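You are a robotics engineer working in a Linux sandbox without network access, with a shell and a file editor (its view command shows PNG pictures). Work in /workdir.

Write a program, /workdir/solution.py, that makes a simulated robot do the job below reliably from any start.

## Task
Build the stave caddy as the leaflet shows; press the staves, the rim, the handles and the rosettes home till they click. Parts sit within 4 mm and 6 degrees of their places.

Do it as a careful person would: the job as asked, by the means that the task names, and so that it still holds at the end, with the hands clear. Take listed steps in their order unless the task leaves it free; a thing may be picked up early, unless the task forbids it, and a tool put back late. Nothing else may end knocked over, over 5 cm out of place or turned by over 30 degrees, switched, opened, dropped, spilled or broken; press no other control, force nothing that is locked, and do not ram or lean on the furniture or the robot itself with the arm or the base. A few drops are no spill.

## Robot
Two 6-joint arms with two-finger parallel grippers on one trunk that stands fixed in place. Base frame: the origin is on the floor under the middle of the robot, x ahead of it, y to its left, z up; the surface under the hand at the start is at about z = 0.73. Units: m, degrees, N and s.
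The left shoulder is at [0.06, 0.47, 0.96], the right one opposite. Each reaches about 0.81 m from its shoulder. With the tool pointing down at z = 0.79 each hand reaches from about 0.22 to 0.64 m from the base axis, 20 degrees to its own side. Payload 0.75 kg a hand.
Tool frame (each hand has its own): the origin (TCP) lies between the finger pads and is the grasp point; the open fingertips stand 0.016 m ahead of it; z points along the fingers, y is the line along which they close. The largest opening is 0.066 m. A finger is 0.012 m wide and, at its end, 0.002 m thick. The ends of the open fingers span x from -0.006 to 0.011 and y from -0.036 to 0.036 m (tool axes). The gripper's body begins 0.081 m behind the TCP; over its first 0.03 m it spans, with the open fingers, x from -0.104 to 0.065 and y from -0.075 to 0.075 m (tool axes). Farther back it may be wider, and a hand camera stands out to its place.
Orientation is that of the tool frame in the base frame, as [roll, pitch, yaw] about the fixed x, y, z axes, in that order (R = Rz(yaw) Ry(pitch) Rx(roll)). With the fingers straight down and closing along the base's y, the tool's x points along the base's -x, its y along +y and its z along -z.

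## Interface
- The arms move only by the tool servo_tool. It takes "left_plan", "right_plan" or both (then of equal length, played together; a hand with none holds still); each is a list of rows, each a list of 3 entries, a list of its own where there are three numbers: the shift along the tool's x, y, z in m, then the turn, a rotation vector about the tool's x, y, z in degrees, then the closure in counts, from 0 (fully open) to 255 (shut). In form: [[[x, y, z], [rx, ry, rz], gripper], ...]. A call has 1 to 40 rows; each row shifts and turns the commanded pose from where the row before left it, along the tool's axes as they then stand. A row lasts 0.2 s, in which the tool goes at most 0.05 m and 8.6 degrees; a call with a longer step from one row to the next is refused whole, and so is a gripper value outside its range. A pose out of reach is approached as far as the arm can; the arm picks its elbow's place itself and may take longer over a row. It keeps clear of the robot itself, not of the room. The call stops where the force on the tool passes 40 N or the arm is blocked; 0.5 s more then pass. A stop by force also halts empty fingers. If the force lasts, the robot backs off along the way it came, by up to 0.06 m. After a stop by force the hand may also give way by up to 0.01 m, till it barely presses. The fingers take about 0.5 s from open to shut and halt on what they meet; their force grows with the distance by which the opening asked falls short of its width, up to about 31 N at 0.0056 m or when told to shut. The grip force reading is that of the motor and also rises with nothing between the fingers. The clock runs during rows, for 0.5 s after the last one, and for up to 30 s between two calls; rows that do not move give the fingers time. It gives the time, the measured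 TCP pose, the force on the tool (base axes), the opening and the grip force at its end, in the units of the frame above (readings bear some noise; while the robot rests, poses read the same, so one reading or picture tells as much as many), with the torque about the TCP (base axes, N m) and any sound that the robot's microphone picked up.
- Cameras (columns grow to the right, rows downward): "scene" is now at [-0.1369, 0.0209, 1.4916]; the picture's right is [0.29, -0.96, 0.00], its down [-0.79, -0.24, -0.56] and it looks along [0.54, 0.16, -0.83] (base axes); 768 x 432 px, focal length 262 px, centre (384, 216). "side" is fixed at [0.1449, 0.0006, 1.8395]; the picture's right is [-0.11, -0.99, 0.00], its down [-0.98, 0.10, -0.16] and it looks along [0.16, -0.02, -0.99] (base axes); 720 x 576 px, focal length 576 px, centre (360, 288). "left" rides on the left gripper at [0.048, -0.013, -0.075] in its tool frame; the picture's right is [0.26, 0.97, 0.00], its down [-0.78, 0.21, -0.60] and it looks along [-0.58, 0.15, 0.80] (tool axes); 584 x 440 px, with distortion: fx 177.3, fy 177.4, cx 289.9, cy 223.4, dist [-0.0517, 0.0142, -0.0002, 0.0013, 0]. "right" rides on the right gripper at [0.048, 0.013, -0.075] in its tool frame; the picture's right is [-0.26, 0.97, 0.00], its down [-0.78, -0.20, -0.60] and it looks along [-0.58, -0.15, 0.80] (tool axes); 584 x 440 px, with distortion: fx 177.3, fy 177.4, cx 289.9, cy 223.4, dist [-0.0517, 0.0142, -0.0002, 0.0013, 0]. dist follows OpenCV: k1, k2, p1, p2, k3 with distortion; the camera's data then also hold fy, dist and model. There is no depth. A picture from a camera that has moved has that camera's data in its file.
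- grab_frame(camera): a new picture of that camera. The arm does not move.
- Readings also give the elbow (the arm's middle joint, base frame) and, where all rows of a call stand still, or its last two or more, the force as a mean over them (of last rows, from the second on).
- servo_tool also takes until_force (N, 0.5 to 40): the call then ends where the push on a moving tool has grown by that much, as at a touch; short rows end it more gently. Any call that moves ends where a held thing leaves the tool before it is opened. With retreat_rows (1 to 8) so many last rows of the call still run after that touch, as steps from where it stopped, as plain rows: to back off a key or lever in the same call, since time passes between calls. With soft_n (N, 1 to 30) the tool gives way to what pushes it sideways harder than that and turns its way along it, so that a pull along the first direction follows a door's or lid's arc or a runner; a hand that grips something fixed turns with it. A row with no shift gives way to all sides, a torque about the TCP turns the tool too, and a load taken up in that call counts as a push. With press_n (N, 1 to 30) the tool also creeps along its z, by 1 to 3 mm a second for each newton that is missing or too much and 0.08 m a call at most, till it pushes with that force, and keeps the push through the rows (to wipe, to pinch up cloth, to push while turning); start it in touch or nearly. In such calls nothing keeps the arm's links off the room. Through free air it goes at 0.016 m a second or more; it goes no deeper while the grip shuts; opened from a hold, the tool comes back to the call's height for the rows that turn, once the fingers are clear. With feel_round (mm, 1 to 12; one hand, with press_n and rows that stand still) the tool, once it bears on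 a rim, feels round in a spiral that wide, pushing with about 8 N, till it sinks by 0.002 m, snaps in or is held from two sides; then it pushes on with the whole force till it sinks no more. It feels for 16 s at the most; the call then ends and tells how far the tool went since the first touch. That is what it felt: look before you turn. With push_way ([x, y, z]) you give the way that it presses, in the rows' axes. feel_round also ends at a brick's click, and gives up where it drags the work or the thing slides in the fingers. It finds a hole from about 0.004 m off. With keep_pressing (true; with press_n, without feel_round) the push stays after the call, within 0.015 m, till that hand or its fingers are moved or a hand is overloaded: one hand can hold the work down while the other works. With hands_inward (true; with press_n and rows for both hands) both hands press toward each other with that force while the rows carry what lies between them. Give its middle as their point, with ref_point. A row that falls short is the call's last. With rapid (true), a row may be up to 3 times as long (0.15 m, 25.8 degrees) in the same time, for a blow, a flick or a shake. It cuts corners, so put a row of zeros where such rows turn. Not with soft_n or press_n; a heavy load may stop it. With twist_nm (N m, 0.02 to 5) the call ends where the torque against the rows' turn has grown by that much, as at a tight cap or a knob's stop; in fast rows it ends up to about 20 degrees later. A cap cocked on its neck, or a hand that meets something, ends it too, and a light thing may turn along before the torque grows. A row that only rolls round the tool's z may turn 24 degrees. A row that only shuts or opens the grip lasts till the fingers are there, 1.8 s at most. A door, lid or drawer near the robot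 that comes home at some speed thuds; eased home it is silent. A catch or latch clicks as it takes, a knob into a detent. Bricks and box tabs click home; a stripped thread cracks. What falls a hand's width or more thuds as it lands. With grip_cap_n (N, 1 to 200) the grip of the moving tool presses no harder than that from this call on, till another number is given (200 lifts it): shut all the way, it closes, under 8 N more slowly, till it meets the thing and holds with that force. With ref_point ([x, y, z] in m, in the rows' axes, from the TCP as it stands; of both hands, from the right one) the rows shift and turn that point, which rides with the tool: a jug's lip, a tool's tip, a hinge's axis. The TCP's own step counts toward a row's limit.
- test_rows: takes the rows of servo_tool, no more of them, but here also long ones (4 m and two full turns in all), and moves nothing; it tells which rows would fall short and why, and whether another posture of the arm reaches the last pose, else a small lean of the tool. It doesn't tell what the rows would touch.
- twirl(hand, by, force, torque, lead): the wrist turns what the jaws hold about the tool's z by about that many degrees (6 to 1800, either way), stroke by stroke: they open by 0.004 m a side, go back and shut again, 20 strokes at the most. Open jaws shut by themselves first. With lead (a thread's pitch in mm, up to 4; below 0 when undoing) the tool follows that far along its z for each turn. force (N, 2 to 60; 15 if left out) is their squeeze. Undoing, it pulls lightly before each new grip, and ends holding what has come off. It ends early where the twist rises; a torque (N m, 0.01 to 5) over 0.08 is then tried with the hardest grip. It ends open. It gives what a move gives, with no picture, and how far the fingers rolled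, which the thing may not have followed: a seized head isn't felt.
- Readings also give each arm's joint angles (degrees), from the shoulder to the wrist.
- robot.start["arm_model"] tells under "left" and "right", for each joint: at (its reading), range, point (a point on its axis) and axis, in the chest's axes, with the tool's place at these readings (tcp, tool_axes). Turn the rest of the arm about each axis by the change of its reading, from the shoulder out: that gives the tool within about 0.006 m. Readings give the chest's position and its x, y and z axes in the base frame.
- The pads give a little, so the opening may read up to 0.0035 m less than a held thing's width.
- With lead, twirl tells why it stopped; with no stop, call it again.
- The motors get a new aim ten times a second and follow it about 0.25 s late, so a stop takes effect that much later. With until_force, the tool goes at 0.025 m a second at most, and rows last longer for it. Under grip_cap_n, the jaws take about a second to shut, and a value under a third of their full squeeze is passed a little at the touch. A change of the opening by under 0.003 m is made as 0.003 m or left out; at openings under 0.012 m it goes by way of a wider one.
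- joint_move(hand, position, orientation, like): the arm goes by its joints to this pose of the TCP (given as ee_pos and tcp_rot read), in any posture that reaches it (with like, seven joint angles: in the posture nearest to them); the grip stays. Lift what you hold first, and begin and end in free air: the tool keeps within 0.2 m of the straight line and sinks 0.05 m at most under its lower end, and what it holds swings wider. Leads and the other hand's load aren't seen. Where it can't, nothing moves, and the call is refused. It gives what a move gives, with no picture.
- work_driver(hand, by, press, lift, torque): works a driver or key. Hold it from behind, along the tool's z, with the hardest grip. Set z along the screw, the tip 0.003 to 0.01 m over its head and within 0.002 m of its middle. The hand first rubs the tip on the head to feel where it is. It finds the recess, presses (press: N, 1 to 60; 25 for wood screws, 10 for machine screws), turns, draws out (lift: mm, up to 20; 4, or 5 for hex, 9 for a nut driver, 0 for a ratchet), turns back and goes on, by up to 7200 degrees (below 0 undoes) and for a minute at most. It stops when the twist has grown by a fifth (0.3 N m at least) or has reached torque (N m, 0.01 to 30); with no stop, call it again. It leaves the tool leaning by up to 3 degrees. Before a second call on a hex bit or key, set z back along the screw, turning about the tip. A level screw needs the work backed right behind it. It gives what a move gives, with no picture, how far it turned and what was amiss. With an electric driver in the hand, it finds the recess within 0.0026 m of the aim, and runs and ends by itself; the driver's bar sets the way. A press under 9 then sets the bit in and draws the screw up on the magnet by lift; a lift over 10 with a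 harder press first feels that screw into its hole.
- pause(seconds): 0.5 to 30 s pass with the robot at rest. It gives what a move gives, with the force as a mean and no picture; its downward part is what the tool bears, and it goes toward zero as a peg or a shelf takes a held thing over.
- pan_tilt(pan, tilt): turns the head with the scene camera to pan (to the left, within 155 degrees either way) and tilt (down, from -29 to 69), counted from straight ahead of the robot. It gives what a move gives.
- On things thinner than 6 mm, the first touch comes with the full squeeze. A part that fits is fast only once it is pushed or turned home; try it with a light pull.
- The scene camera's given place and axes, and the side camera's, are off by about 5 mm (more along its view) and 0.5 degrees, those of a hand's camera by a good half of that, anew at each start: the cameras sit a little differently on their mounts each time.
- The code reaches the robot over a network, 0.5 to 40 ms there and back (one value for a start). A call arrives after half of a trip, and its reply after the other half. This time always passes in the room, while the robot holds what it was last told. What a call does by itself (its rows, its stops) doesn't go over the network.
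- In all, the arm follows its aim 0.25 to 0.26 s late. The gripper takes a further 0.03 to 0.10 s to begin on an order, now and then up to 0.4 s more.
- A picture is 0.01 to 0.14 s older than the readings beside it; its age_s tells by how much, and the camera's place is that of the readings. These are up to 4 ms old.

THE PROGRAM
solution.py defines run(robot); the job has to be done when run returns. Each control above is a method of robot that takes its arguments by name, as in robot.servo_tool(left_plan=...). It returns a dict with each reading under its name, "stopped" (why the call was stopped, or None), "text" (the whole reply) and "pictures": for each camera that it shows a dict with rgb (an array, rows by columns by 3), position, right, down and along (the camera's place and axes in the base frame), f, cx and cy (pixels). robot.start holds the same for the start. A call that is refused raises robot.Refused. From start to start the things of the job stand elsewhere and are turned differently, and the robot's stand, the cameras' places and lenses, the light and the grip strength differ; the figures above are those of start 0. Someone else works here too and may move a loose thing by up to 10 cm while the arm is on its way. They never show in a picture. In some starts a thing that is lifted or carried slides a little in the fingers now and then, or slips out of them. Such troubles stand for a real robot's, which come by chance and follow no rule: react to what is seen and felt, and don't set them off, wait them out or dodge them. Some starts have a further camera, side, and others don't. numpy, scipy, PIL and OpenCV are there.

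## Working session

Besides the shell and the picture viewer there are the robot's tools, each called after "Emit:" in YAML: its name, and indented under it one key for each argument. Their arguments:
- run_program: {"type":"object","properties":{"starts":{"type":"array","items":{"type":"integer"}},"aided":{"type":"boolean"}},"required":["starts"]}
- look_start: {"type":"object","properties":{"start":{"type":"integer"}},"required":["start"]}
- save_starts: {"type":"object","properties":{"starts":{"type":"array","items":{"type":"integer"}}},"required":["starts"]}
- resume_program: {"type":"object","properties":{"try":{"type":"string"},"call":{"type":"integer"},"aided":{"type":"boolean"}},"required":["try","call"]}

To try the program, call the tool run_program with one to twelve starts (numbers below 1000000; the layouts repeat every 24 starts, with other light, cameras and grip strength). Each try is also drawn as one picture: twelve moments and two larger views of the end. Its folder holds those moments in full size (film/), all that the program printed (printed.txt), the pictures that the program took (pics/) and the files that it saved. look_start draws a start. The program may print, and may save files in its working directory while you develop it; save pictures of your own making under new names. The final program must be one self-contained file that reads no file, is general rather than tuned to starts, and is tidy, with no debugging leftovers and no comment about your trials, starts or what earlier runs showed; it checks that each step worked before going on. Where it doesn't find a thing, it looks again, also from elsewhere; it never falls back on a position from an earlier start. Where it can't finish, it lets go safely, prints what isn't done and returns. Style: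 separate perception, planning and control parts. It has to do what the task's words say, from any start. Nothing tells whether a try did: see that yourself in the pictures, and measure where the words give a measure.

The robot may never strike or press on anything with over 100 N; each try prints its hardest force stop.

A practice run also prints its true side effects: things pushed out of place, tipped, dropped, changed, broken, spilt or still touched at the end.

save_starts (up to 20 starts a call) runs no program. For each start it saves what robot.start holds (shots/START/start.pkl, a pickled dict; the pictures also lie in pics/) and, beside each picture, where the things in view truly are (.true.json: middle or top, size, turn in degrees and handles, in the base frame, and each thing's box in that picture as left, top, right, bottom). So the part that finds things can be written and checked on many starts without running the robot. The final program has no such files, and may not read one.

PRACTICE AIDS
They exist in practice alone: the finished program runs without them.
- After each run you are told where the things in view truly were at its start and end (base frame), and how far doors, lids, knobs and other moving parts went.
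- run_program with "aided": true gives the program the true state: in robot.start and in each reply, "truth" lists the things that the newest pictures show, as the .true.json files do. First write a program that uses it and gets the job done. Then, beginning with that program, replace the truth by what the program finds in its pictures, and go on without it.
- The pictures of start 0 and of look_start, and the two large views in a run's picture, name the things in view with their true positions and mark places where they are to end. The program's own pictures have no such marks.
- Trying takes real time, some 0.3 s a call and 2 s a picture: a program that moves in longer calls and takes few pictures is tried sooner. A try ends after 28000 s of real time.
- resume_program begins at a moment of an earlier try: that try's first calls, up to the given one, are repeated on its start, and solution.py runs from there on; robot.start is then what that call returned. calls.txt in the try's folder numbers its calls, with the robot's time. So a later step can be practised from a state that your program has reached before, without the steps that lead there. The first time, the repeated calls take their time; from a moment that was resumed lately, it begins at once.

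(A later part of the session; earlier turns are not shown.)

View /workdir/v/a.png

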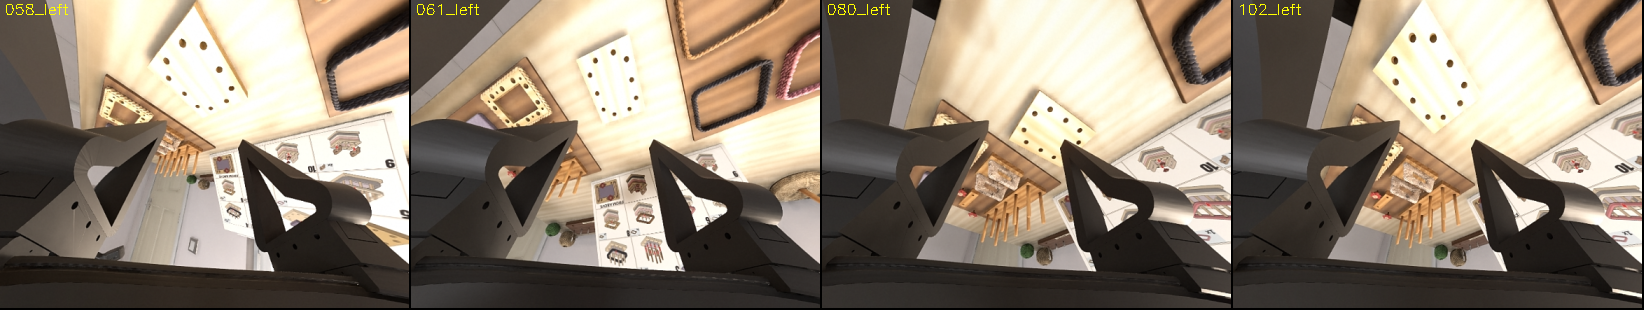

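```bash
cd /workdir/dev; wc -l src/*; cat build.sh; cat src/00_head.py src/05_kit.py src/10_robot.py src/20_view.py
```

```text
  110 src/00_head.py
   28 src/05_kit.py
   80 src/10_robot.py
  163 src/20_view.py
  105 src/30_holes.py
   39 src/35_calib.py
  175 src/40_edges.py
   23 src/41_table.py
   81 src/42_staves.py
   66 src/43_pad.py
   22 src/48_caddy.py
  172 src/50_control.py
  157 src/60_plan.py
  162 src/70_job.py
  178 src/80_steps.py
 1561 total
#!/bin/bash
# usage: build.sh [extra files...]  -> dev/lib.py (library) and solution.py (library + extras)
cd /workdir/dev
cat src/*.py > lib.py
cat lib.py "$@" > ../solution.py
"""Builds the stave caddy: pad, ten staves, four bands, rim, two handles and two rosettes.

Sections: geometry, kit and robot data, perception, control, planning, the job.
Lengths are in metres, angles in degrees, poses are 4 x 4 matrices in the base frame.
"""
import copy
import functools
import itertools

import cv2
import numpy as np
from scipy import ndimage
from scipy.optimize import least_squares
from scipy.spatial.transform import Rotation

MM = 0.001
UP = np.array([0.0, 0.0, 1.0])


class Trouble(Exception):
    """A step has not worked out."""


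# ======================================================================================
# Geometry
# ======================================================================================

def spin(axis, angle):
    """Rotation matrix about the x (0), y (1) or z (2) axis."""
    c, s = np.cos(np.radians(angle)), np.sin(np.radians(angle))
    i, j = (axis + 1) % 3, (axis + 2) % 3
    m = np.eye(3)
    m[i, i], m[i, j], m[j, i], m[j, j] = c, -s, s, c
    return m


def from_rotvec(vector):
    return cv2.Rodrigues(np.radians(np.asarray(vector, float)))[0]


def to_rotvec(matrix):
    return Rotation.from_matrix(matrix).as_rotvec(degrees=True)


def pose(position=(0, 0, 0), rotation=np.eye(3)):
    m = np.eye(4)
    m[:3, :3], m[:3, 3] = rotation, position
    return m


def flat_pose(x, y, z, yaw):
    return pose((x, y, z), spin(2, yaw))


def inverse(m):
    return pose(-m[:3, :3].T @ m[:3, 3], m[:3, :3].T)


def apply(m, points):
    return np.asarray(points, float) @ m[:3, :3].T + m[:3, 3]


def shifted(m, shift):
    return pose(m[:3, 3] + shift, m[:3, :3])


def nudged(m, change):
    """The pose shifted (mm) along and turned about its own axes."""
    return m @ pose(np.asarray(change[:3]) * MM, from_rotvec(change[3:]))


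def blend(a, b, share):
    turn = from_rotvec(share * to_rotvec(a[:3, :3].T @ b[:3, :3]))
    return pose(a[:3, 3] + share * (b[:3, 3] - a[:3, 3]), a[:3, :3] @ turn)


def gap(a, b):
    """Distance and angle between two poses."""
    return np.linalg.norm(a[:3, 3] - b[:3, 3]), np.linalg.norm(to_rotvec(a[:3, :3].T @ b[:3, :3]))


def unit(v):
    v = np.asarray(v, float)
    return v / np.maximum(np.linalg.norm(v, axis=-1, keepdims=True), 1e-12)


def bearing(v):
    return np.degrees(np.arctan2(v[1], v[0]))


def heading(angle):
    return spin(2, angle)[:, 0]


def yaw_of(m):
    return bearing(m[:3, 0])


def tilt_of(m):
    return np.degrees(np.arccos(np.clip(m[2, 2], -1, 1)))


def wrap(angle, period=360.0):
    return (angle + period / 2) % period - period / 2


def hand_down(yaw, lean=0.0, lean_to=None):
    """Tool rotation with the camera facing along yaw and the fingers leaning towards lean_to."""
    across = heading((yaw if lean_to is None else lean_to) - 90)
    return from_rotvec(lean * across) @ spin(2, yaw) @ np.diag([-1.0, 1.0, -1.0])


# ======================================================================================
# The kit, as the leaflet shows it
# ======================================================================================

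def rectangle(x, y, z=0.0):
    return np.array([(x, y, z), (-x, y, z), (-x, -y, z), (x, -y, z)], float) * MM


TABLE, TRAY = 0.730, 0.738
BASE_HALF, BASE_TOP = (68 * MM, 52 * MM), 0.748
STAVE_HOLES = np.vstack([rectangle(36, 38), rectangle(54, 18), rectangle(0, 38)[::2]])
HOLE_RADIUS, HOLE_DEPTH = 4.65 * MM, 12 * MM
PAD_HALF, PAD_THICKNESS, PAD_ROUNDING = (46 * MM, 29 * MM), 14 * MM, 2.5 * MM
STAVE_LENGTH, STAVE_RADIUS, STAVE_END_RADIUS, STAVE_TAPER = 96 * MM, 4.5 * MM, 3 * MM, 3 * MM
STAVE_TOP = BASE_TOP - HOLE_DEPTH + STAVE_LENGTH
BAND_ORDER = ("black", "cream", "pink", "brown")
HANDLE_HOLES = rectangle(54, 34)
ROSETTE_HOLES = rectangle(18, 38)[1::2]
RIM_HOLES = np.vstack([STAVE_HOLES, HANDLE_HOLES, ROSETTE_HOLES])
RIM_THICKNESS = 12 * MM
ROSETTE_RADIUS, ROSETTE_FACE = 15 * MM, 18 * MM

# The right tray's fixed racks, in the frame of the stave rack.
RACK_PLACES = np.array([(x, y, 0) for x in (-22.5, 22.5) for y in (100, 50, 0, -50, -100)]) * MM
HANDLE_RACK, ROSETTE_RACK = flat_pose(-0.103, 0.082, 0, 0), flat_pose(-0.114, -0.0675, 0, 0)
RACK_HEIGHT = 20 * MM

# ======================================================================================
# Kinematics
# ======================================================================================

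UPPER_ARM, FOREARM, HAND = np.array([0.06, 0.0, 0.3]), 0.3, 0.1995
FLANGE = np.array([[0.0, 0.0, 1.0], [0.0, 1.0, 0.0], [-1.0, 0.0, 0.0]])
JOINT_LOW = np.array([-150.0, -60.0, 30.0, -80.0, 8.0, -168.0])
JOINT_HIGH = np.array([150.0, 67.0, 160.0, 80.0, 120.0, 168.0])


class Chain:
    """One arm's links, with the offsets of its joints and the mount of its camera."""

    def __init__(self, name):
        self.side = 1.0 if name == "right" else -1.0
        self.shoulder = np.array([0.06, -0.47 * self.side, 0.96])
        place = np.array([0.0483, 0.0128 * self.side, -0.0742])
        along = unit([-0.5768, -0.1528 * self.side, 0.8025])
        right = unit(np.cross(UP, along)) * -1.0
        self.nominal_mount = pose(place, np.column_stack([right, np.cross(along, right), along]))
        self.offsets = np.zeros(6)
        self.mount_error = np.zeros(6)

    def mount(self, error=None):
        """The camera's pose in the tool frame."""
        error = self.mount_error if error is None else error
        nominal = self.nominal_mount
        return pose(nominal[:3, 3] + error[:3] * MM, nominal[:3, :3] @ from_rotvec(error[3:]))

    def links(self, q):
        """Tool pose, and a point and the direction of each joint's axis."""
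        s = self.side
        waist = spin(2, s * q[0])
        elbow = self.shoulder + waist @ spin(1, q[1]) @ UPPER_ARM
        fore = waist @ spin(1, q[1] + q[2] - 90)
        wrist = elbow + FOREARM * fore[:, 0]
        rolled = fore @ spin(0, s * q[3])
        hand = rolled @ spin(1, q[4]) @ spin(0, s * q[5])
        points = np.array([self.shoulder, self.shoulder, elbow, elbow, wrist, wrist])
        axes = np.array([s * UP, waist[:, 1], waist[:, 1], s * fore[:, 0], rolled[:, 1], s * hand[:, 0]])
        return pose(wrist + HAND * hand[:, 0], hand @ FLANGE), points, axes

    def forward(self, q):
        return self.links(q)[0]

    def levers(self, q, point):
        """Speed of a point that rides with the tool, per radian of each joint (6 x 3)."""
        _, points, axes = self.links(q)
        return np.cross(axes, point - points)

    def solve(self, tool):
        """Joint angles for a tool pose, elbow up; beyond its reach the arm is stretched."""
        s = self.side
        w = tool[:3, 3] - HAND * tool[:3, 2] - self.shoulder
        upper = np.linalg.norm(UPPER_ARM)
        crank = np.degrees(np.arctan2(UPPER_ARM[0], UPPER_ARM[2]))
        span = np.clip(np.linalg.norm(w), 0.05, upper + FOREARM - 1e-5)
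        lift = np.degrees(np.arccos((upper ** 2 + span ** 2 - FOREARM ** 2) / (2 * upper * span)))
        bend = np.degrees(np.arccos((span ** 2 - upper ** 2 - FOREARM ** 2) / (2 * upper * FOREARM)))
        q1 = np.degrees(np.arctan2(np.hypot(w[0], w[1]), w[2])) - lift - crank
        q2 = bend + crank
        m = (spin(2, bearing(w)) @ spin(1, q1 + q2 - 90)).T @ tool[:3, :3] @ FLANGE.T
        wrist = np.degrees([s * np.arctan2(m[1, 0], -m[2, 0]), np.arccos(np.clip(m[0, 0], -1, 1)),
                            s * np.arctan2(m[0, 1], m[0, 2])])
        return np.array([s * bearing(w), q1, q2, *wrist])

    def true_pose(self, q):
        """Where the tool truly is when the motors read q."""
        return self.forward(q + self.offsets)

    def joints_for(self, tool):
        """What the motors read when the tool truly is at this pose."""
        return self.solve(tool) - self.offsets

    def margin(self, tool):
        """Degrees between a pose and the nearest end of a joint's useful range."""
        q = self.joints_for(tool)
        return min((q - JOINT_LOW).min(), (JOINT_HIGH - q).min())


# ======================================================================================
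# Perception: pictures
# ======================================================================================

class View:
    """A picture with its lens and the pose of its camera."""

    def __init__(self, picture, camera=None, joints=None, width=None):
        self.rgb = np.asarray(picture["rgb"], np.float32)
        self.focal = np.array([picture["f"], picture.get("fy", picture["f"])], float)
        self.centre = np.array([picture["cx"], picture["cy"]], float)
        self.dist = np.array(picture.get("dist", np.zeros(5)), float)
        if camera is None:
            axes = np.column_stack([picture["right"], picture["down"], picture["along"]])
            camera = pose(picture["position"], Rotation.from_matrix(axes).as_matrix())
        self.camera, self.joints, self.width = camera, joints, width
        self.free = np.ones(self.rgb.shape[:2], np.float32)
        self.cache = {}

    @property
    def eye(self):
        return self.camera[:3, 3]

    def project(self, points, camera=None):
        camera = self.camera if camera is None else camera
        p = (np.asarray(points) - camera[:3, 3]) @ camera[:3, :3]
        depth = np.maximum(p[..., 2], 1e-4)
        x, y = p[..., 0] / depth, p[..., 1] / depth
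        k1, k2, p1, p2, _ = self.dist
        r2 = np.minimum(x * x + y * y, 6.0)
        k = 1 + k1 * r2 + k2 * r2 * r2
        u = x * k + 2 * p1 * x * y + p2 * (r2 + 2 * x * x)
        v = y * k + p1 * (r2 + 2 * y * y) + 2 * p2 * x * y
        return np.stack([u, v], -1) * self.focal + self.centre

    def rays(self, pixels):
        matrix = np.array([[self.focal[0], 0, self.centre[0]], [0, self.focal[1], self.centre[1]], [0, 0, 1]])
        pixels = np.asarray(pixels, float)
        flat = cv2.undistortPoints(pixels.reshape(-1, 1, 2), matrix, self.dist)[:, 0]
        rays = unit(np.column_stack([flat, np.ones(len(flat))])) @ self.camera[:3, :3].T
        return rays.reshape(pixels.shape[:-1] + (3,))

    def on_level(self, pixels, z):
        """The points at height z that these pixels show."""
        rays = self.rays(pixels)
        return self.eye + rays * ((z - self.eye[2]) / np.minimum(rays[..., 2], -1e-3))[..., None]

    def read(self, pixels, image=None):
        """Values of the picture, or of another layer of it, between the pixels; zero outside."""
        pixels = np.asarray(pixels)
        count = pixels.size // 2
        flat = np.zeros((-(-count // 1024) * 1024, 2), np.float32)
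        flat[:count] = np.clip(pixels.reshape(-1, 2), -1e4, 1e4)
        image = self.rgb if image is None else image
        values = cv2.remap(image, flat.reshape(-1, 1024, 2), None, cv2.INTER_LINEAR)
        return values.reshape((-1,) + image.shape[2:])[:count].reshape(pixels.shape[:-1] + image.shape[2:])

    def shows(self, points):
        """Which points lie in the picture and clear of the fingers."""
        return self.read(self.project(points), self.free) > 0.99

    def hide(self, corners, camera=None):
        """Marks what a convex body with these corners hides."""
        pixels = np.clip(np.round(self.project(corners, camera)), -1e4, 1e4).astype(np.int32)
        cv2.fillConvexPoly(self.free, cv2.convexHull(pixels), 0)


def gauss_newton(residuals, start, rounds=6, step=1e-3):
    """Least squares for small, well-scaled problems."""
    x = np.array(start, float)
    for _ in range(rounds):
        r = residuals(x)
        jacobian = np.column_stack([(residuals(x + step * e) - r) / step for e in np.eye(len(x))])
        change = np.linalg.lstsq(jacobian, -r, rcond=None)[0]
        x += change
        if np.abs(change).max() < 2e-3:
            break
    return x


def soften(errors, scale):
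    """Errors in units of scale, with the large ones made to count little."""
    e = errors / scale
    return np.sign(e) * 2 * np.sqrt(np.log1p(e * e / 4))


# ======================================================================================
# Perception: the hand's own fingers
# ======================================================================================

# Outline edges of the finger on the tool's +y side, from its inner face (mm), the side on
# which the background lies, and the number of points to check on each.
FINGER_EDGES = [((9.36, 5.30, 9.38), (16.54, 20.48, -26.12), 1, 12),
                ((2.68, 0.08, 16.89), (-2.10, 0.08, 16.43), -1, 5),
                ((-5.12, 0.93, 7.83), (-23.49, 6.00, -43.57), -1, 14)]
FINGER_HULLS = [[(7.5, 0, 18), (7.5, 3, 18), (-6, 0, 18), (-6, 3, 18), (18, 23, -28), (18, 4, -28),
                 (-30, 6, -58), (-30, 30, -58)],
                [(19, 4, -28), (19, 24, -28), (25, 6, -37), (25, 28, -37), (27, 6, -48), (27, 30, -48),
                 (-30, 6, -58), (-30, 45, -58), (25, 6, -68), (25, 45, -68)]]
MOUNT_SPREAD = np.array([3.0, 3.0, 3.0, 0.3, 0.3, 0.3])


def finger_outline(view, mount, shifts=np.zeros(3)):
    """Pixels on the outline of both fingers, and the normals that point to the background."""
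    pixels, normals = [], []
    for side in (-1, 1):
        for a, b, outward, count in FINGER_EDGES:
            points = (np.linspace(a, b, count) * MM + [0, view.width / 2, 0]) * [1, side, 1]
            u = view.project(points - shifts[..., None, :], mount)
            t = unit(np.gradient(u, axis=-2))
            pixels.append(u)
            normals.append(t[..., ::-1] * [1, -1] * outward * side)
    return np.concatenate(pixels, -2), np.concatenate(normals, -2)


def mask_fingers(view, mount):
    """Marks what the fingers and the gripper's body hide."""
    for side, hull in itertools.product((-1, 1), FINGER_HULLS):
        view.hide((np.array(hull) * MM + [0, view.width / 2, 0]) * [1, side, 1], mount)
    view.free[345:] = 0
    view.free = cv2.erode(view.free, np.ones((3, 3), np.uint8))


def sight_fingers(chain, views):
    """The mount error that the open fingers show, and their measured outline."""
    view = views[0]
    light = np.mean([v.rgb.max(2) for v in views], axis=0)
    shifts = np.array(list(itertools.product(range(-11, 12), repeat=3)), float)
    u, n = finger_outline(view, chain.nominal_mount, shifts * MM)
    outside = np.minimum(view.read(u + 1.5 * n, light), view.read(u + 5 * n, light))
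    scores = np.clip(outside - view.read(u - 1.5 * n, light), -60, 90).sum(1)
    fits = []
    for _ in range(4):
        best = shifts[scores.argmax()]
        scores[np.linalg.norm(shifts - best, axis=1) < 4] = -np.inf
        error = np.r_[best, 0, 0, 0]
        for reach in (2.5, 1.5, 1.0):
            outline = trace_fingers(view, chain.mount(error), light, reach)
            error = gauss_newton(lambda e: np.r_[finger_errors(chain, outline, e), e / MOUNT_SPREAD], error, 3)
        close = np.abs(finger_errors(chain, outline, error)) < 1.5
        fits.append((outline[2][close].sum(), error, outline))
    return max(fits, key=lambda f: f[0])[1:]


def trace_fingers(view, mount, light, reach):
    """The dark-to-light edges next to the expected outline, and a weight for each."""
    u, n = finger_outline(view, mount)
    steps = np.arange(-reach - 2, reach + 2.01, 0.25)
    profiles = view.read(u[:, None] + n[:, None] * steps[:, None], light)
    first = (profiles[:, 12:-4] - profiles[:, 4:-12]).argmax(1)
    windows = np.array([p[k:k + 17] for p, k in zip(profiles, first)])
    low, high = windows[:, :2].mean(1), windows[:, -2:].mean(1)
    share = np.clip((high[:, None] - windows) / np.maximum(high - low, 1)[:, None], 0, 1)
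    edge = u + n * (steps[first] + 0.25 * (share.sum(1) - 0.5))[:, None]
    return view, edge, np.clip((high - low - 25) / 40, 0, 1)


def finger_errors(chain, outline, mount_error):
    view, edge, weight = outline
    u, n = finger_outline(view, chain.mount(mount_error))
    return soften(((edge - u) * n).sum(1), 0.25) * weight
```

```bash
cd /workdir/dev; cat src/50_control.py src/60_plan.py
```

```text
# ======================================================================================
# Control
# ======================================================================================

STIFFNESS = np.array([43.0, 265.0, 227.0, 10.4, 37.0, 10.4])
# How far each joint's aim lies beyond the joint while it turns down (first row) or up;
# for the shoulder, per metre of reach.
TRAILS = np.array([[-0.27, -4.0, -0.8, -0.15, -0.3, -0.25], [0.27, -1.1, 0.0, 0.15, -0.05, 0.25]])
OPEN = 66 * MM


def closure_for(width):
    return int(round(np.clip(255 * (1 - width / OPEN), 0, 255)))


class Arm:
    """Drives one arm to true poses, allowing for the sag and the friction of its soft joints."""

    def __init__(self, robot, name):
        self.robot, self.name, self.chain = robot, name, Chain(name)
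        self.closure, self.clicks = 0, 0
        self.take(robot.start)
        self.assume(self.joints)
        self.trails, self.run_up = TRAILS.copy(), np.zeros(6)

    def take(self, reply):
        rotation = Rotation.from_euler("xyz", reply[self.name + "_tcp_rot"], degrees=True).as_matrix()
        self.joints = self.chain.solve(pose(reply[self.name + "_ee_pos"], rotation))
        self.width = reply[self.name + "_width"]
        self.force = np.array(reply[self.name + "_wrist_force"], float)
        self.reply = reply
        self.clicks += sum(str(reply.get("heard")).count(sound) for sound in ("snap", "click"))

    def assume(self, aim):
        """Takes it that the robot's command stands at these joint aims."""
        self.aim, self.command = np.array(aim), self.chain.forward(aim)
        self.goal, self.trail = self.joints.copy(), aim - self.joints
        self.strain, self.side_push = np.zeros(6), np.zeros(3)

    @property
    def tool(self):
        return self.chain.true_pose(self.joints)

    @property
    def target(self):
        return self.chain.true_pose(self.goal)

    def at(self, point):
        """Where a point of the tool is."""
        return apply(self.tool, point)

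    def loading(self, q):
        """Scale of each joint's trail: the shoulder's grows with the reach."""
        wrist = self.chain.links(q)[1][4]
        return np.array([1, np.linalg.norm((wrist - self.chain.shoulder)[:2]), 1, 1, 1, 1])

    def jump(self, tool):
        """Goes to a pose by the joints, after which the robot's aim is known exactly."""
        q = self.chain.joints_for(tool)
        aim = self.chain.forward(q)
        angles = Rotation.from_matrix(aim[:3, :3]).as_euler("xyz", degrees=True)
        self.take(self.robot.joint_move(hand=self.name, position=aim[:3, 3].tolist(), orientation=angles.tolist(),
                                        like=np.insert(q, 2, 0.0).tolist()))
        self.assume(q)

    def rows_to(self, aim, eased):
        """Rows that take the robot's command to these joint aims; eased rows slow down towards the end."""
        start, end = self.command, self.chain.forward(aim)
        distance, angle = gap(start, end)
        count = int(max(distance / 0.047, angle / 8.2)) + 1
        shares = list(np.arange(1, count + 1) / count)
        while eased and (1 - ([0] + shares)[-2]) * (distance + angle * 2 * MM) > 1.5 * MM:
            shares.insert(-1, (1 + ([0] + shares)[-2]) / 2)
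        rows = []
        for share in shares:
            step = inverse(self.command) @ blend(start, end, share)
            shift, turn = np.round(step[:3, 3], 4), np.round(to_rotvec(step[:3, :3]), 2)
            rows.append([shift.tolist(), turn.tolist(), self.closure])
            self.command = self.command @ pose(shift, from_rotvec(turn))
        self.aim = np.array(aim)
        return rows

    def send(self, aims, rest=1, **options):
        """Plays these joint aims as rows and waits for some rows more."""
        rows = [row for k, aim in enumerate(aims) for row in self.rows_to(aim, k == len(aims) - 1)]
        rows += [[[0, 0, 0], [0, 0, 0], self.closure]] * rest
        for first in range(0, len(rows), 40):
            self.take(self.robot.servo_tool(**{self.name + "_plan": rows[first:first + 40]}, **options))
            if self.reply["stopped"]:
                self.assume(self.joints + self.trail)
                raise Trouble("the %s arm was stopped: %s" % (self.name, self.reply["stopped"]))

    def aims_along(self, waypoints, stride):
        """Joint aims for straight lines through the waypoints, each ahead of its joint by the trail."""
        aims, start = [], self.target
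        self.run_up = np.zeros(6)
        for end in waypoints:
            distance, angle = gap(start, end)
            count = int(max(distance / stride, angle / 7.5)) + 1
            for k in range(count):
                q = self.chain.joints_for(blend(start, end, (k + 1) / count))
                step = q - self.goal
                self.run_up = np.where(step * self.run_up > 0, self.run_up + step, step)
                wanted = np.where(step > 0, self.trails[1], self.trails[0]) * self.loading(q)
                self.trail = self.trail + (wanted - self.trail) * np.clip(np.abs(self.run_up) / 0.05 - 0.5, 0, 1)
                self.goal = q
                aims.append(q + self.trail)
            start = end
        return aims

    def move(self, *waypoints, stride=0.04, rest=1, free=True):
        """Moves through the waypoints; in free air, learns the trails from where it has got to."""
        self.send(self.aims_along(waypoints, stride), rest)
        if free:
            self.goal, self.trail = self.joints.copy(), self.aim - self.joints
            surprise = np.clip(self.trail / self.loading(self.goal) - self.trails, -1, 1)
            self.trails += 0.35 * surprise * [self.run_up < -0.07, self.run_up > 0.07]

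    def travel(self, tool, height, width=None):
        """Rises to a height, crosses over without winding up the wrist, and comes down to a pose."""
        start, end = (shifted(m, max(height - m[2, 3], 0) * UP) for m in (self.target, tool))
        first, last = self.chain.solve(start), self.chain.solve(end)
        count = int(np.abs(last - first).max() / 20) + 1
        over = [pose(blend(start, end, share)[:3, 3], self.chain.forward(first + share * (last - first))[:3, :3])
                for share in np.arange(1, count) / count]
        if width is not None:
            if gap(start, self.target)[0] > MM:
                self.move(start, rest=0, free=False)
            self.closure = closure_for(width)
        self.move(start, *over, end, tool)

    def settle(self, tool, point=(0, 0, 0), within=0.7 * MM, tries=5):
        """Moves until a point of the tool is where this pose puts it."""
        for _ in range(tries):
            distance = np.linalg.norm(self.at(point) - apply(tool, point))
            if distance < within and gap(self.tool, tool)[1] < 0.7:
                break
            self.move(tool, stride=0.01)

    def grip(self, width, **options):
        self.closure = closure_for(width)
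        self.send([], rest=4, **options)

    def bear(self, tool, point, newtons, stride=0.008):
        """Takes a point of the tool to a place, at whatever height it bears, and pushes it down there.

        The aims are strained beyond the joints so that the push is straight; what the point then
        misses sideways is made up for in the next push.
        """
        place = apply(tool, point)
        aims = np.array(self.aims_along([shifted(tool, UP * (self.at(point) - place))], stride))
        aims = np.vstack([aims, aims[-1]])
        levers = self.chain.levers(self.goal + self.chain.offsets, place)
        strain = np.degrees(levers @ (self.side_push - newtons * UP) / STIFFNESS)
        strains, self.strain = np.linspace(self.strain, strain, len(aims) + 1)[1:], strain
        self.send(aims + strains)
        miss = (place - self.at(point)) * [1, 1, 0]
        self.side_push += 0.6 * np.linalg.solve(levers.T / STIFFNESS @ levers, miss) * [1, 1, 0]
        self.side_push = np.clip(self.side_push, -6, 6)

    def relax(self):
        """Stops pushing and stays where it is."""
        aim = self.joints + self.trails.mean(0) * self.loading(self.joints)
        self.send(np.linspace(self.aim, aim, 3)[1:])
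        self.assume(aim)

    def look(self):
        picture = self.robot.grab_frame(camera=self.name)["pictures"][self.name]
        view = View(picture, self.tool @ self.chain.mount(), self.joints.copy(), self.width)
        mask_fingers(view, self.chain.mount())
        return view


# ======================================================================================
# Planning
# ======================================================================================

SAFE_HEIGHT = 0.875
FINGERTIP = 16.6 * MM
# Cross-sections of a finger: z, the span of x, and the span of y from its inner face (mm).
FINGER_SECTIONS = np.array([(16.6, -6, 6, 0, 2), (5, -7, 10, 0, 7), (-10, -12, 14, 2, 14), (-26, -18, 18, 4, 22),
                            (-45, -25, 27, 6, 30), (-65, -30, 27, 6, 42)])
# The gripper's rail, its camera and what stands out behind: spans of x, y and z (mm).
BODY_BOXES = [((-30, 30), (-75, 75), (-111, -81)), ((0, 68), (-36, 36), (-120, -72)),
              ((-104, 0), (-36, 36), (-120, -81)), ((-45, 45), (-45, 45), (-220, -120))]


@functools.lru_cache(None)
def hand_points(width):
    """Points on the surface of a hand with this opening, in the tool frame."""
    points = []
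    for z in np.r_[np.linspace(16.6, -14, 9), -20, -26, -35, -45, -55, -65]:
        x0, x1, y0, y1 = (np.interp(-z, -FINGER_SECTIONS[:, 0], column) for column in FINGER_SECTIONS.T[1:])
        ring = [(x0, y0), (x0, (y0 + y1) / 2), (0.5 * x0, y1), (0, y1), (0.5 * x1, y1), (x1, (y0 + y1) / 2), (x1, y0), (0, y0)]
        points += [(x, side * (y + width / MM / 2), z) for x, y in ring for side in (-1, 1)]
    for box in BODY_BOXES:
        points += itertools.product(*(np.linspace(low, high, int((high - low) / 16) + 2) for low, high in box))
    return np.array(points) * MM


class Block:
    """Something to keep clear of: an upright prism with rounded corners, hollow if it has a wall."""

    def __init__(self, place, half, top, radius=0.0, wall=None):
        self.inward, self.half, self.top, self.radius, self.wall = inverse(place), half, top, radius, wall

    def distance(self, points):
        local = apply(self.inward, points)
        aside = box_distance(local[..., 0], local[..., 1], *self.half, self.radius)
        if self.wall:
            aside = np.abs(aside + self.wall / 2) - self.wall / 2
        above = points[..., 2] - self.top
        return np.hypot(np.maximum(aside, 0), np.maximum(above, 0)) + np.minimum(np.maximum(aside, above), 0)


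def post(point, radius, top):
    return Block(pose(point), (radius, radius), top, radius)


PLATFORM = Block(pose(), (0.183, 0.7), 0.845)


def clearance(tool, width, blocks):
    points = apply(tool, hand_points(width))
    return min(block.distance(points).min() for block in [PLATFORM, *blocks])


def ease(chain, tool, width, blocks=(), lift=0.0):
    """How well a pose suits the arm, also when lifted: up to 1 with reach and room to spare, below 0 without."""
    reach = min(chain.margin(tool), chain.margin(shifted(tool, lift * UP)), 10) / 10
    if reach < -1:
        return reach - 10
    room = min(clearance(tool, width, blocks) / (6 * MM), 1)
    return 0.8 * min(reach, room) + 0.1 * (reach + room)


def best_transfer(chain, grips, width, starts, ends):
    """The easiest way to take a part from one place to another.

    grips are tool poses in the part's frame, each with a price. starts and ends each hold the part's
    poses that are as good as one another, the blocks there and the lift needed.
    Returns the ease, the grip and the part's poses at the start and at the end.
    """
    plans = []
    for grip, price in grips:
        chosen = [max(((ease(chain, place @ grip, width, blocks, lift) - 0.05 * twist(chain, place @ grip), place)
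                       for place in places), key=lambda choice: choice[0]) for places, blocks, lift in (starts, ends)]
        eases = [choice[0] for choice in chosen]
        plans.append((0.8 * min(eases) + 0.1 * sum(eases) - price, grip, chosen[0][1], chosen[1][1]))
    return max(plans, key=lambda plan: plan[0])


def twist(chain, tool):
    """How far the wrist is rolled, in quarter turns."""
    return np.abs(chain.solve(tool)[[3, 5]]).sum() / 90


def either_way(place):
    return [place, place @ flat_pose(0, 0, 0, 180)]


def grip_at(place, rotation, point):
    """The tool pose with this rotation that has a point of the tool at a place."""
    return pose(place - rotation @ point, rotation)


def lowest_corner(lean):
    """The fingertips' lowest point in a hand that leans."""
    return np.array([6 * MM * np.clip(lean / 3, -1, 1), 0, FINGERTIP])


def viewpoint(chain, target, distance, turn=0.0, lean=0.0, side=0.0, floor=SAFE_HEIGHT):
    """A tool pose from which the camera has the target in its clear view; None if there is none."""
    out = bearing(target - chain.shoulder)
    for back, extra in itertools.product((0, 0.03, 0.06, 0.1), sorted(range(-32, 60, 4), key=lambda e: abs(e - 1))):
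        rotation = from_rotvec(side * heading(out)) @ hand_down(out + turn, lean + extra, out)
        eye = target - (distance + back) * rotation @ unit([-0.1, 0, 1])
        tool = pose(eye - rotation @ chain.mount()[:3, 3], rotation)
        if tool[2, 3] > floor and eye[0] > 0.2 and chain.margin(tool) > 3:
            return tool
    return None


def work_spot(points, room, base):
    """Where both arms reach the base best, and a spot farther out for turning it on the way."""
    labels, _ = ndimage.label(room > 0.04)
    own = labels == labels.ravel()[np.linalg.norm((points - base[:3, 3])[..., :2], axis=-1).argmin()]

    def nearest(ideal, wanted):
        cost = np.linalg.norm(points[..., :2] - ideal, axis=-1) + 3 * np.maximum(wanted - room, 0) + ~own
        return flat_pose(*points.reshape(-1, 3)[cost.argmin(), :2], BASE_TOP, -10)

    spot = nearest((0.31, -0.02), 0.072)
    return spot, nearest(spot[:2, 3] + (0.09, 0), 0.088)


def plan_haul(chain, start, end):
    """Grip, opening and ease for hauling the base by two fingertips set into two of its holes."""
    plans = []
    for (a, b), lean in itertools.product(itertools.permutations(STAVE_HOLES, 2), (41, 36, 31)):
        width = round(np.linalg.norm(b - a) - 2 * MM, 4)
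        if 0.03 < width < 0.06:
            grip = grip_at((a + b) / 2, hand_down(bearing(b - a) - 90, lean), lowest_corner(lean))
            tools = [blend(start, end, share) @ grip for share in (0, 0.5, 1)]
            worst = min(ease(chain, tool, width, lift=0.03) for tool in tools)
            price = (41 - lean) / 40 + 0.3 * (width < 0.05) + 0.1 * max(twist(chain, tool) for tool in tools)
            plans.append((min(worst, 0.6) - price, grip, width, worst))
    return max(plans, key=lambda plan: plan[0])[1:]


def pad_grips():
    """Grips across the pad's width, with the fingertips just above its underside."""
    return [(grip_at(np.array([x, 0, 3]) * MM, hand_down(0, lean), lowest_corner(lean)), abs(lean) / 150 + abs(x) / 100)
            for x in (0, -12, 12, -24, 24) for lean in range(-30, 31, 6)]


def stave_grip(chain, stations):
    """Tool poses, with one lean, for holding a stave by its top; stations hold top, opening, blocks and lift."""
    plans = []
    for lean in range(10, 46, 5):
        chosen = []
        for top, width, blocks, lift in stations:
            tools = [(pose(top - 5 * MM * UP, hand_down(bearing(top - chain.shoulder) + turn, lean)), abs(turn) / 150)
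                     for turn in range(-36, 37, 9)]
            chosen.append(max(((ease(chain, tool, width, blocks, lift) - price, tool) for tool, price in tools),
                              key=lambda choice: choice[0]))
        plans.append((min(choice[0] for choice in chosen) - abs(lean - 15) / 100, [choice[1] for choice in chosen]))
    return max(plans, key=lambda plan: plan[0])
```

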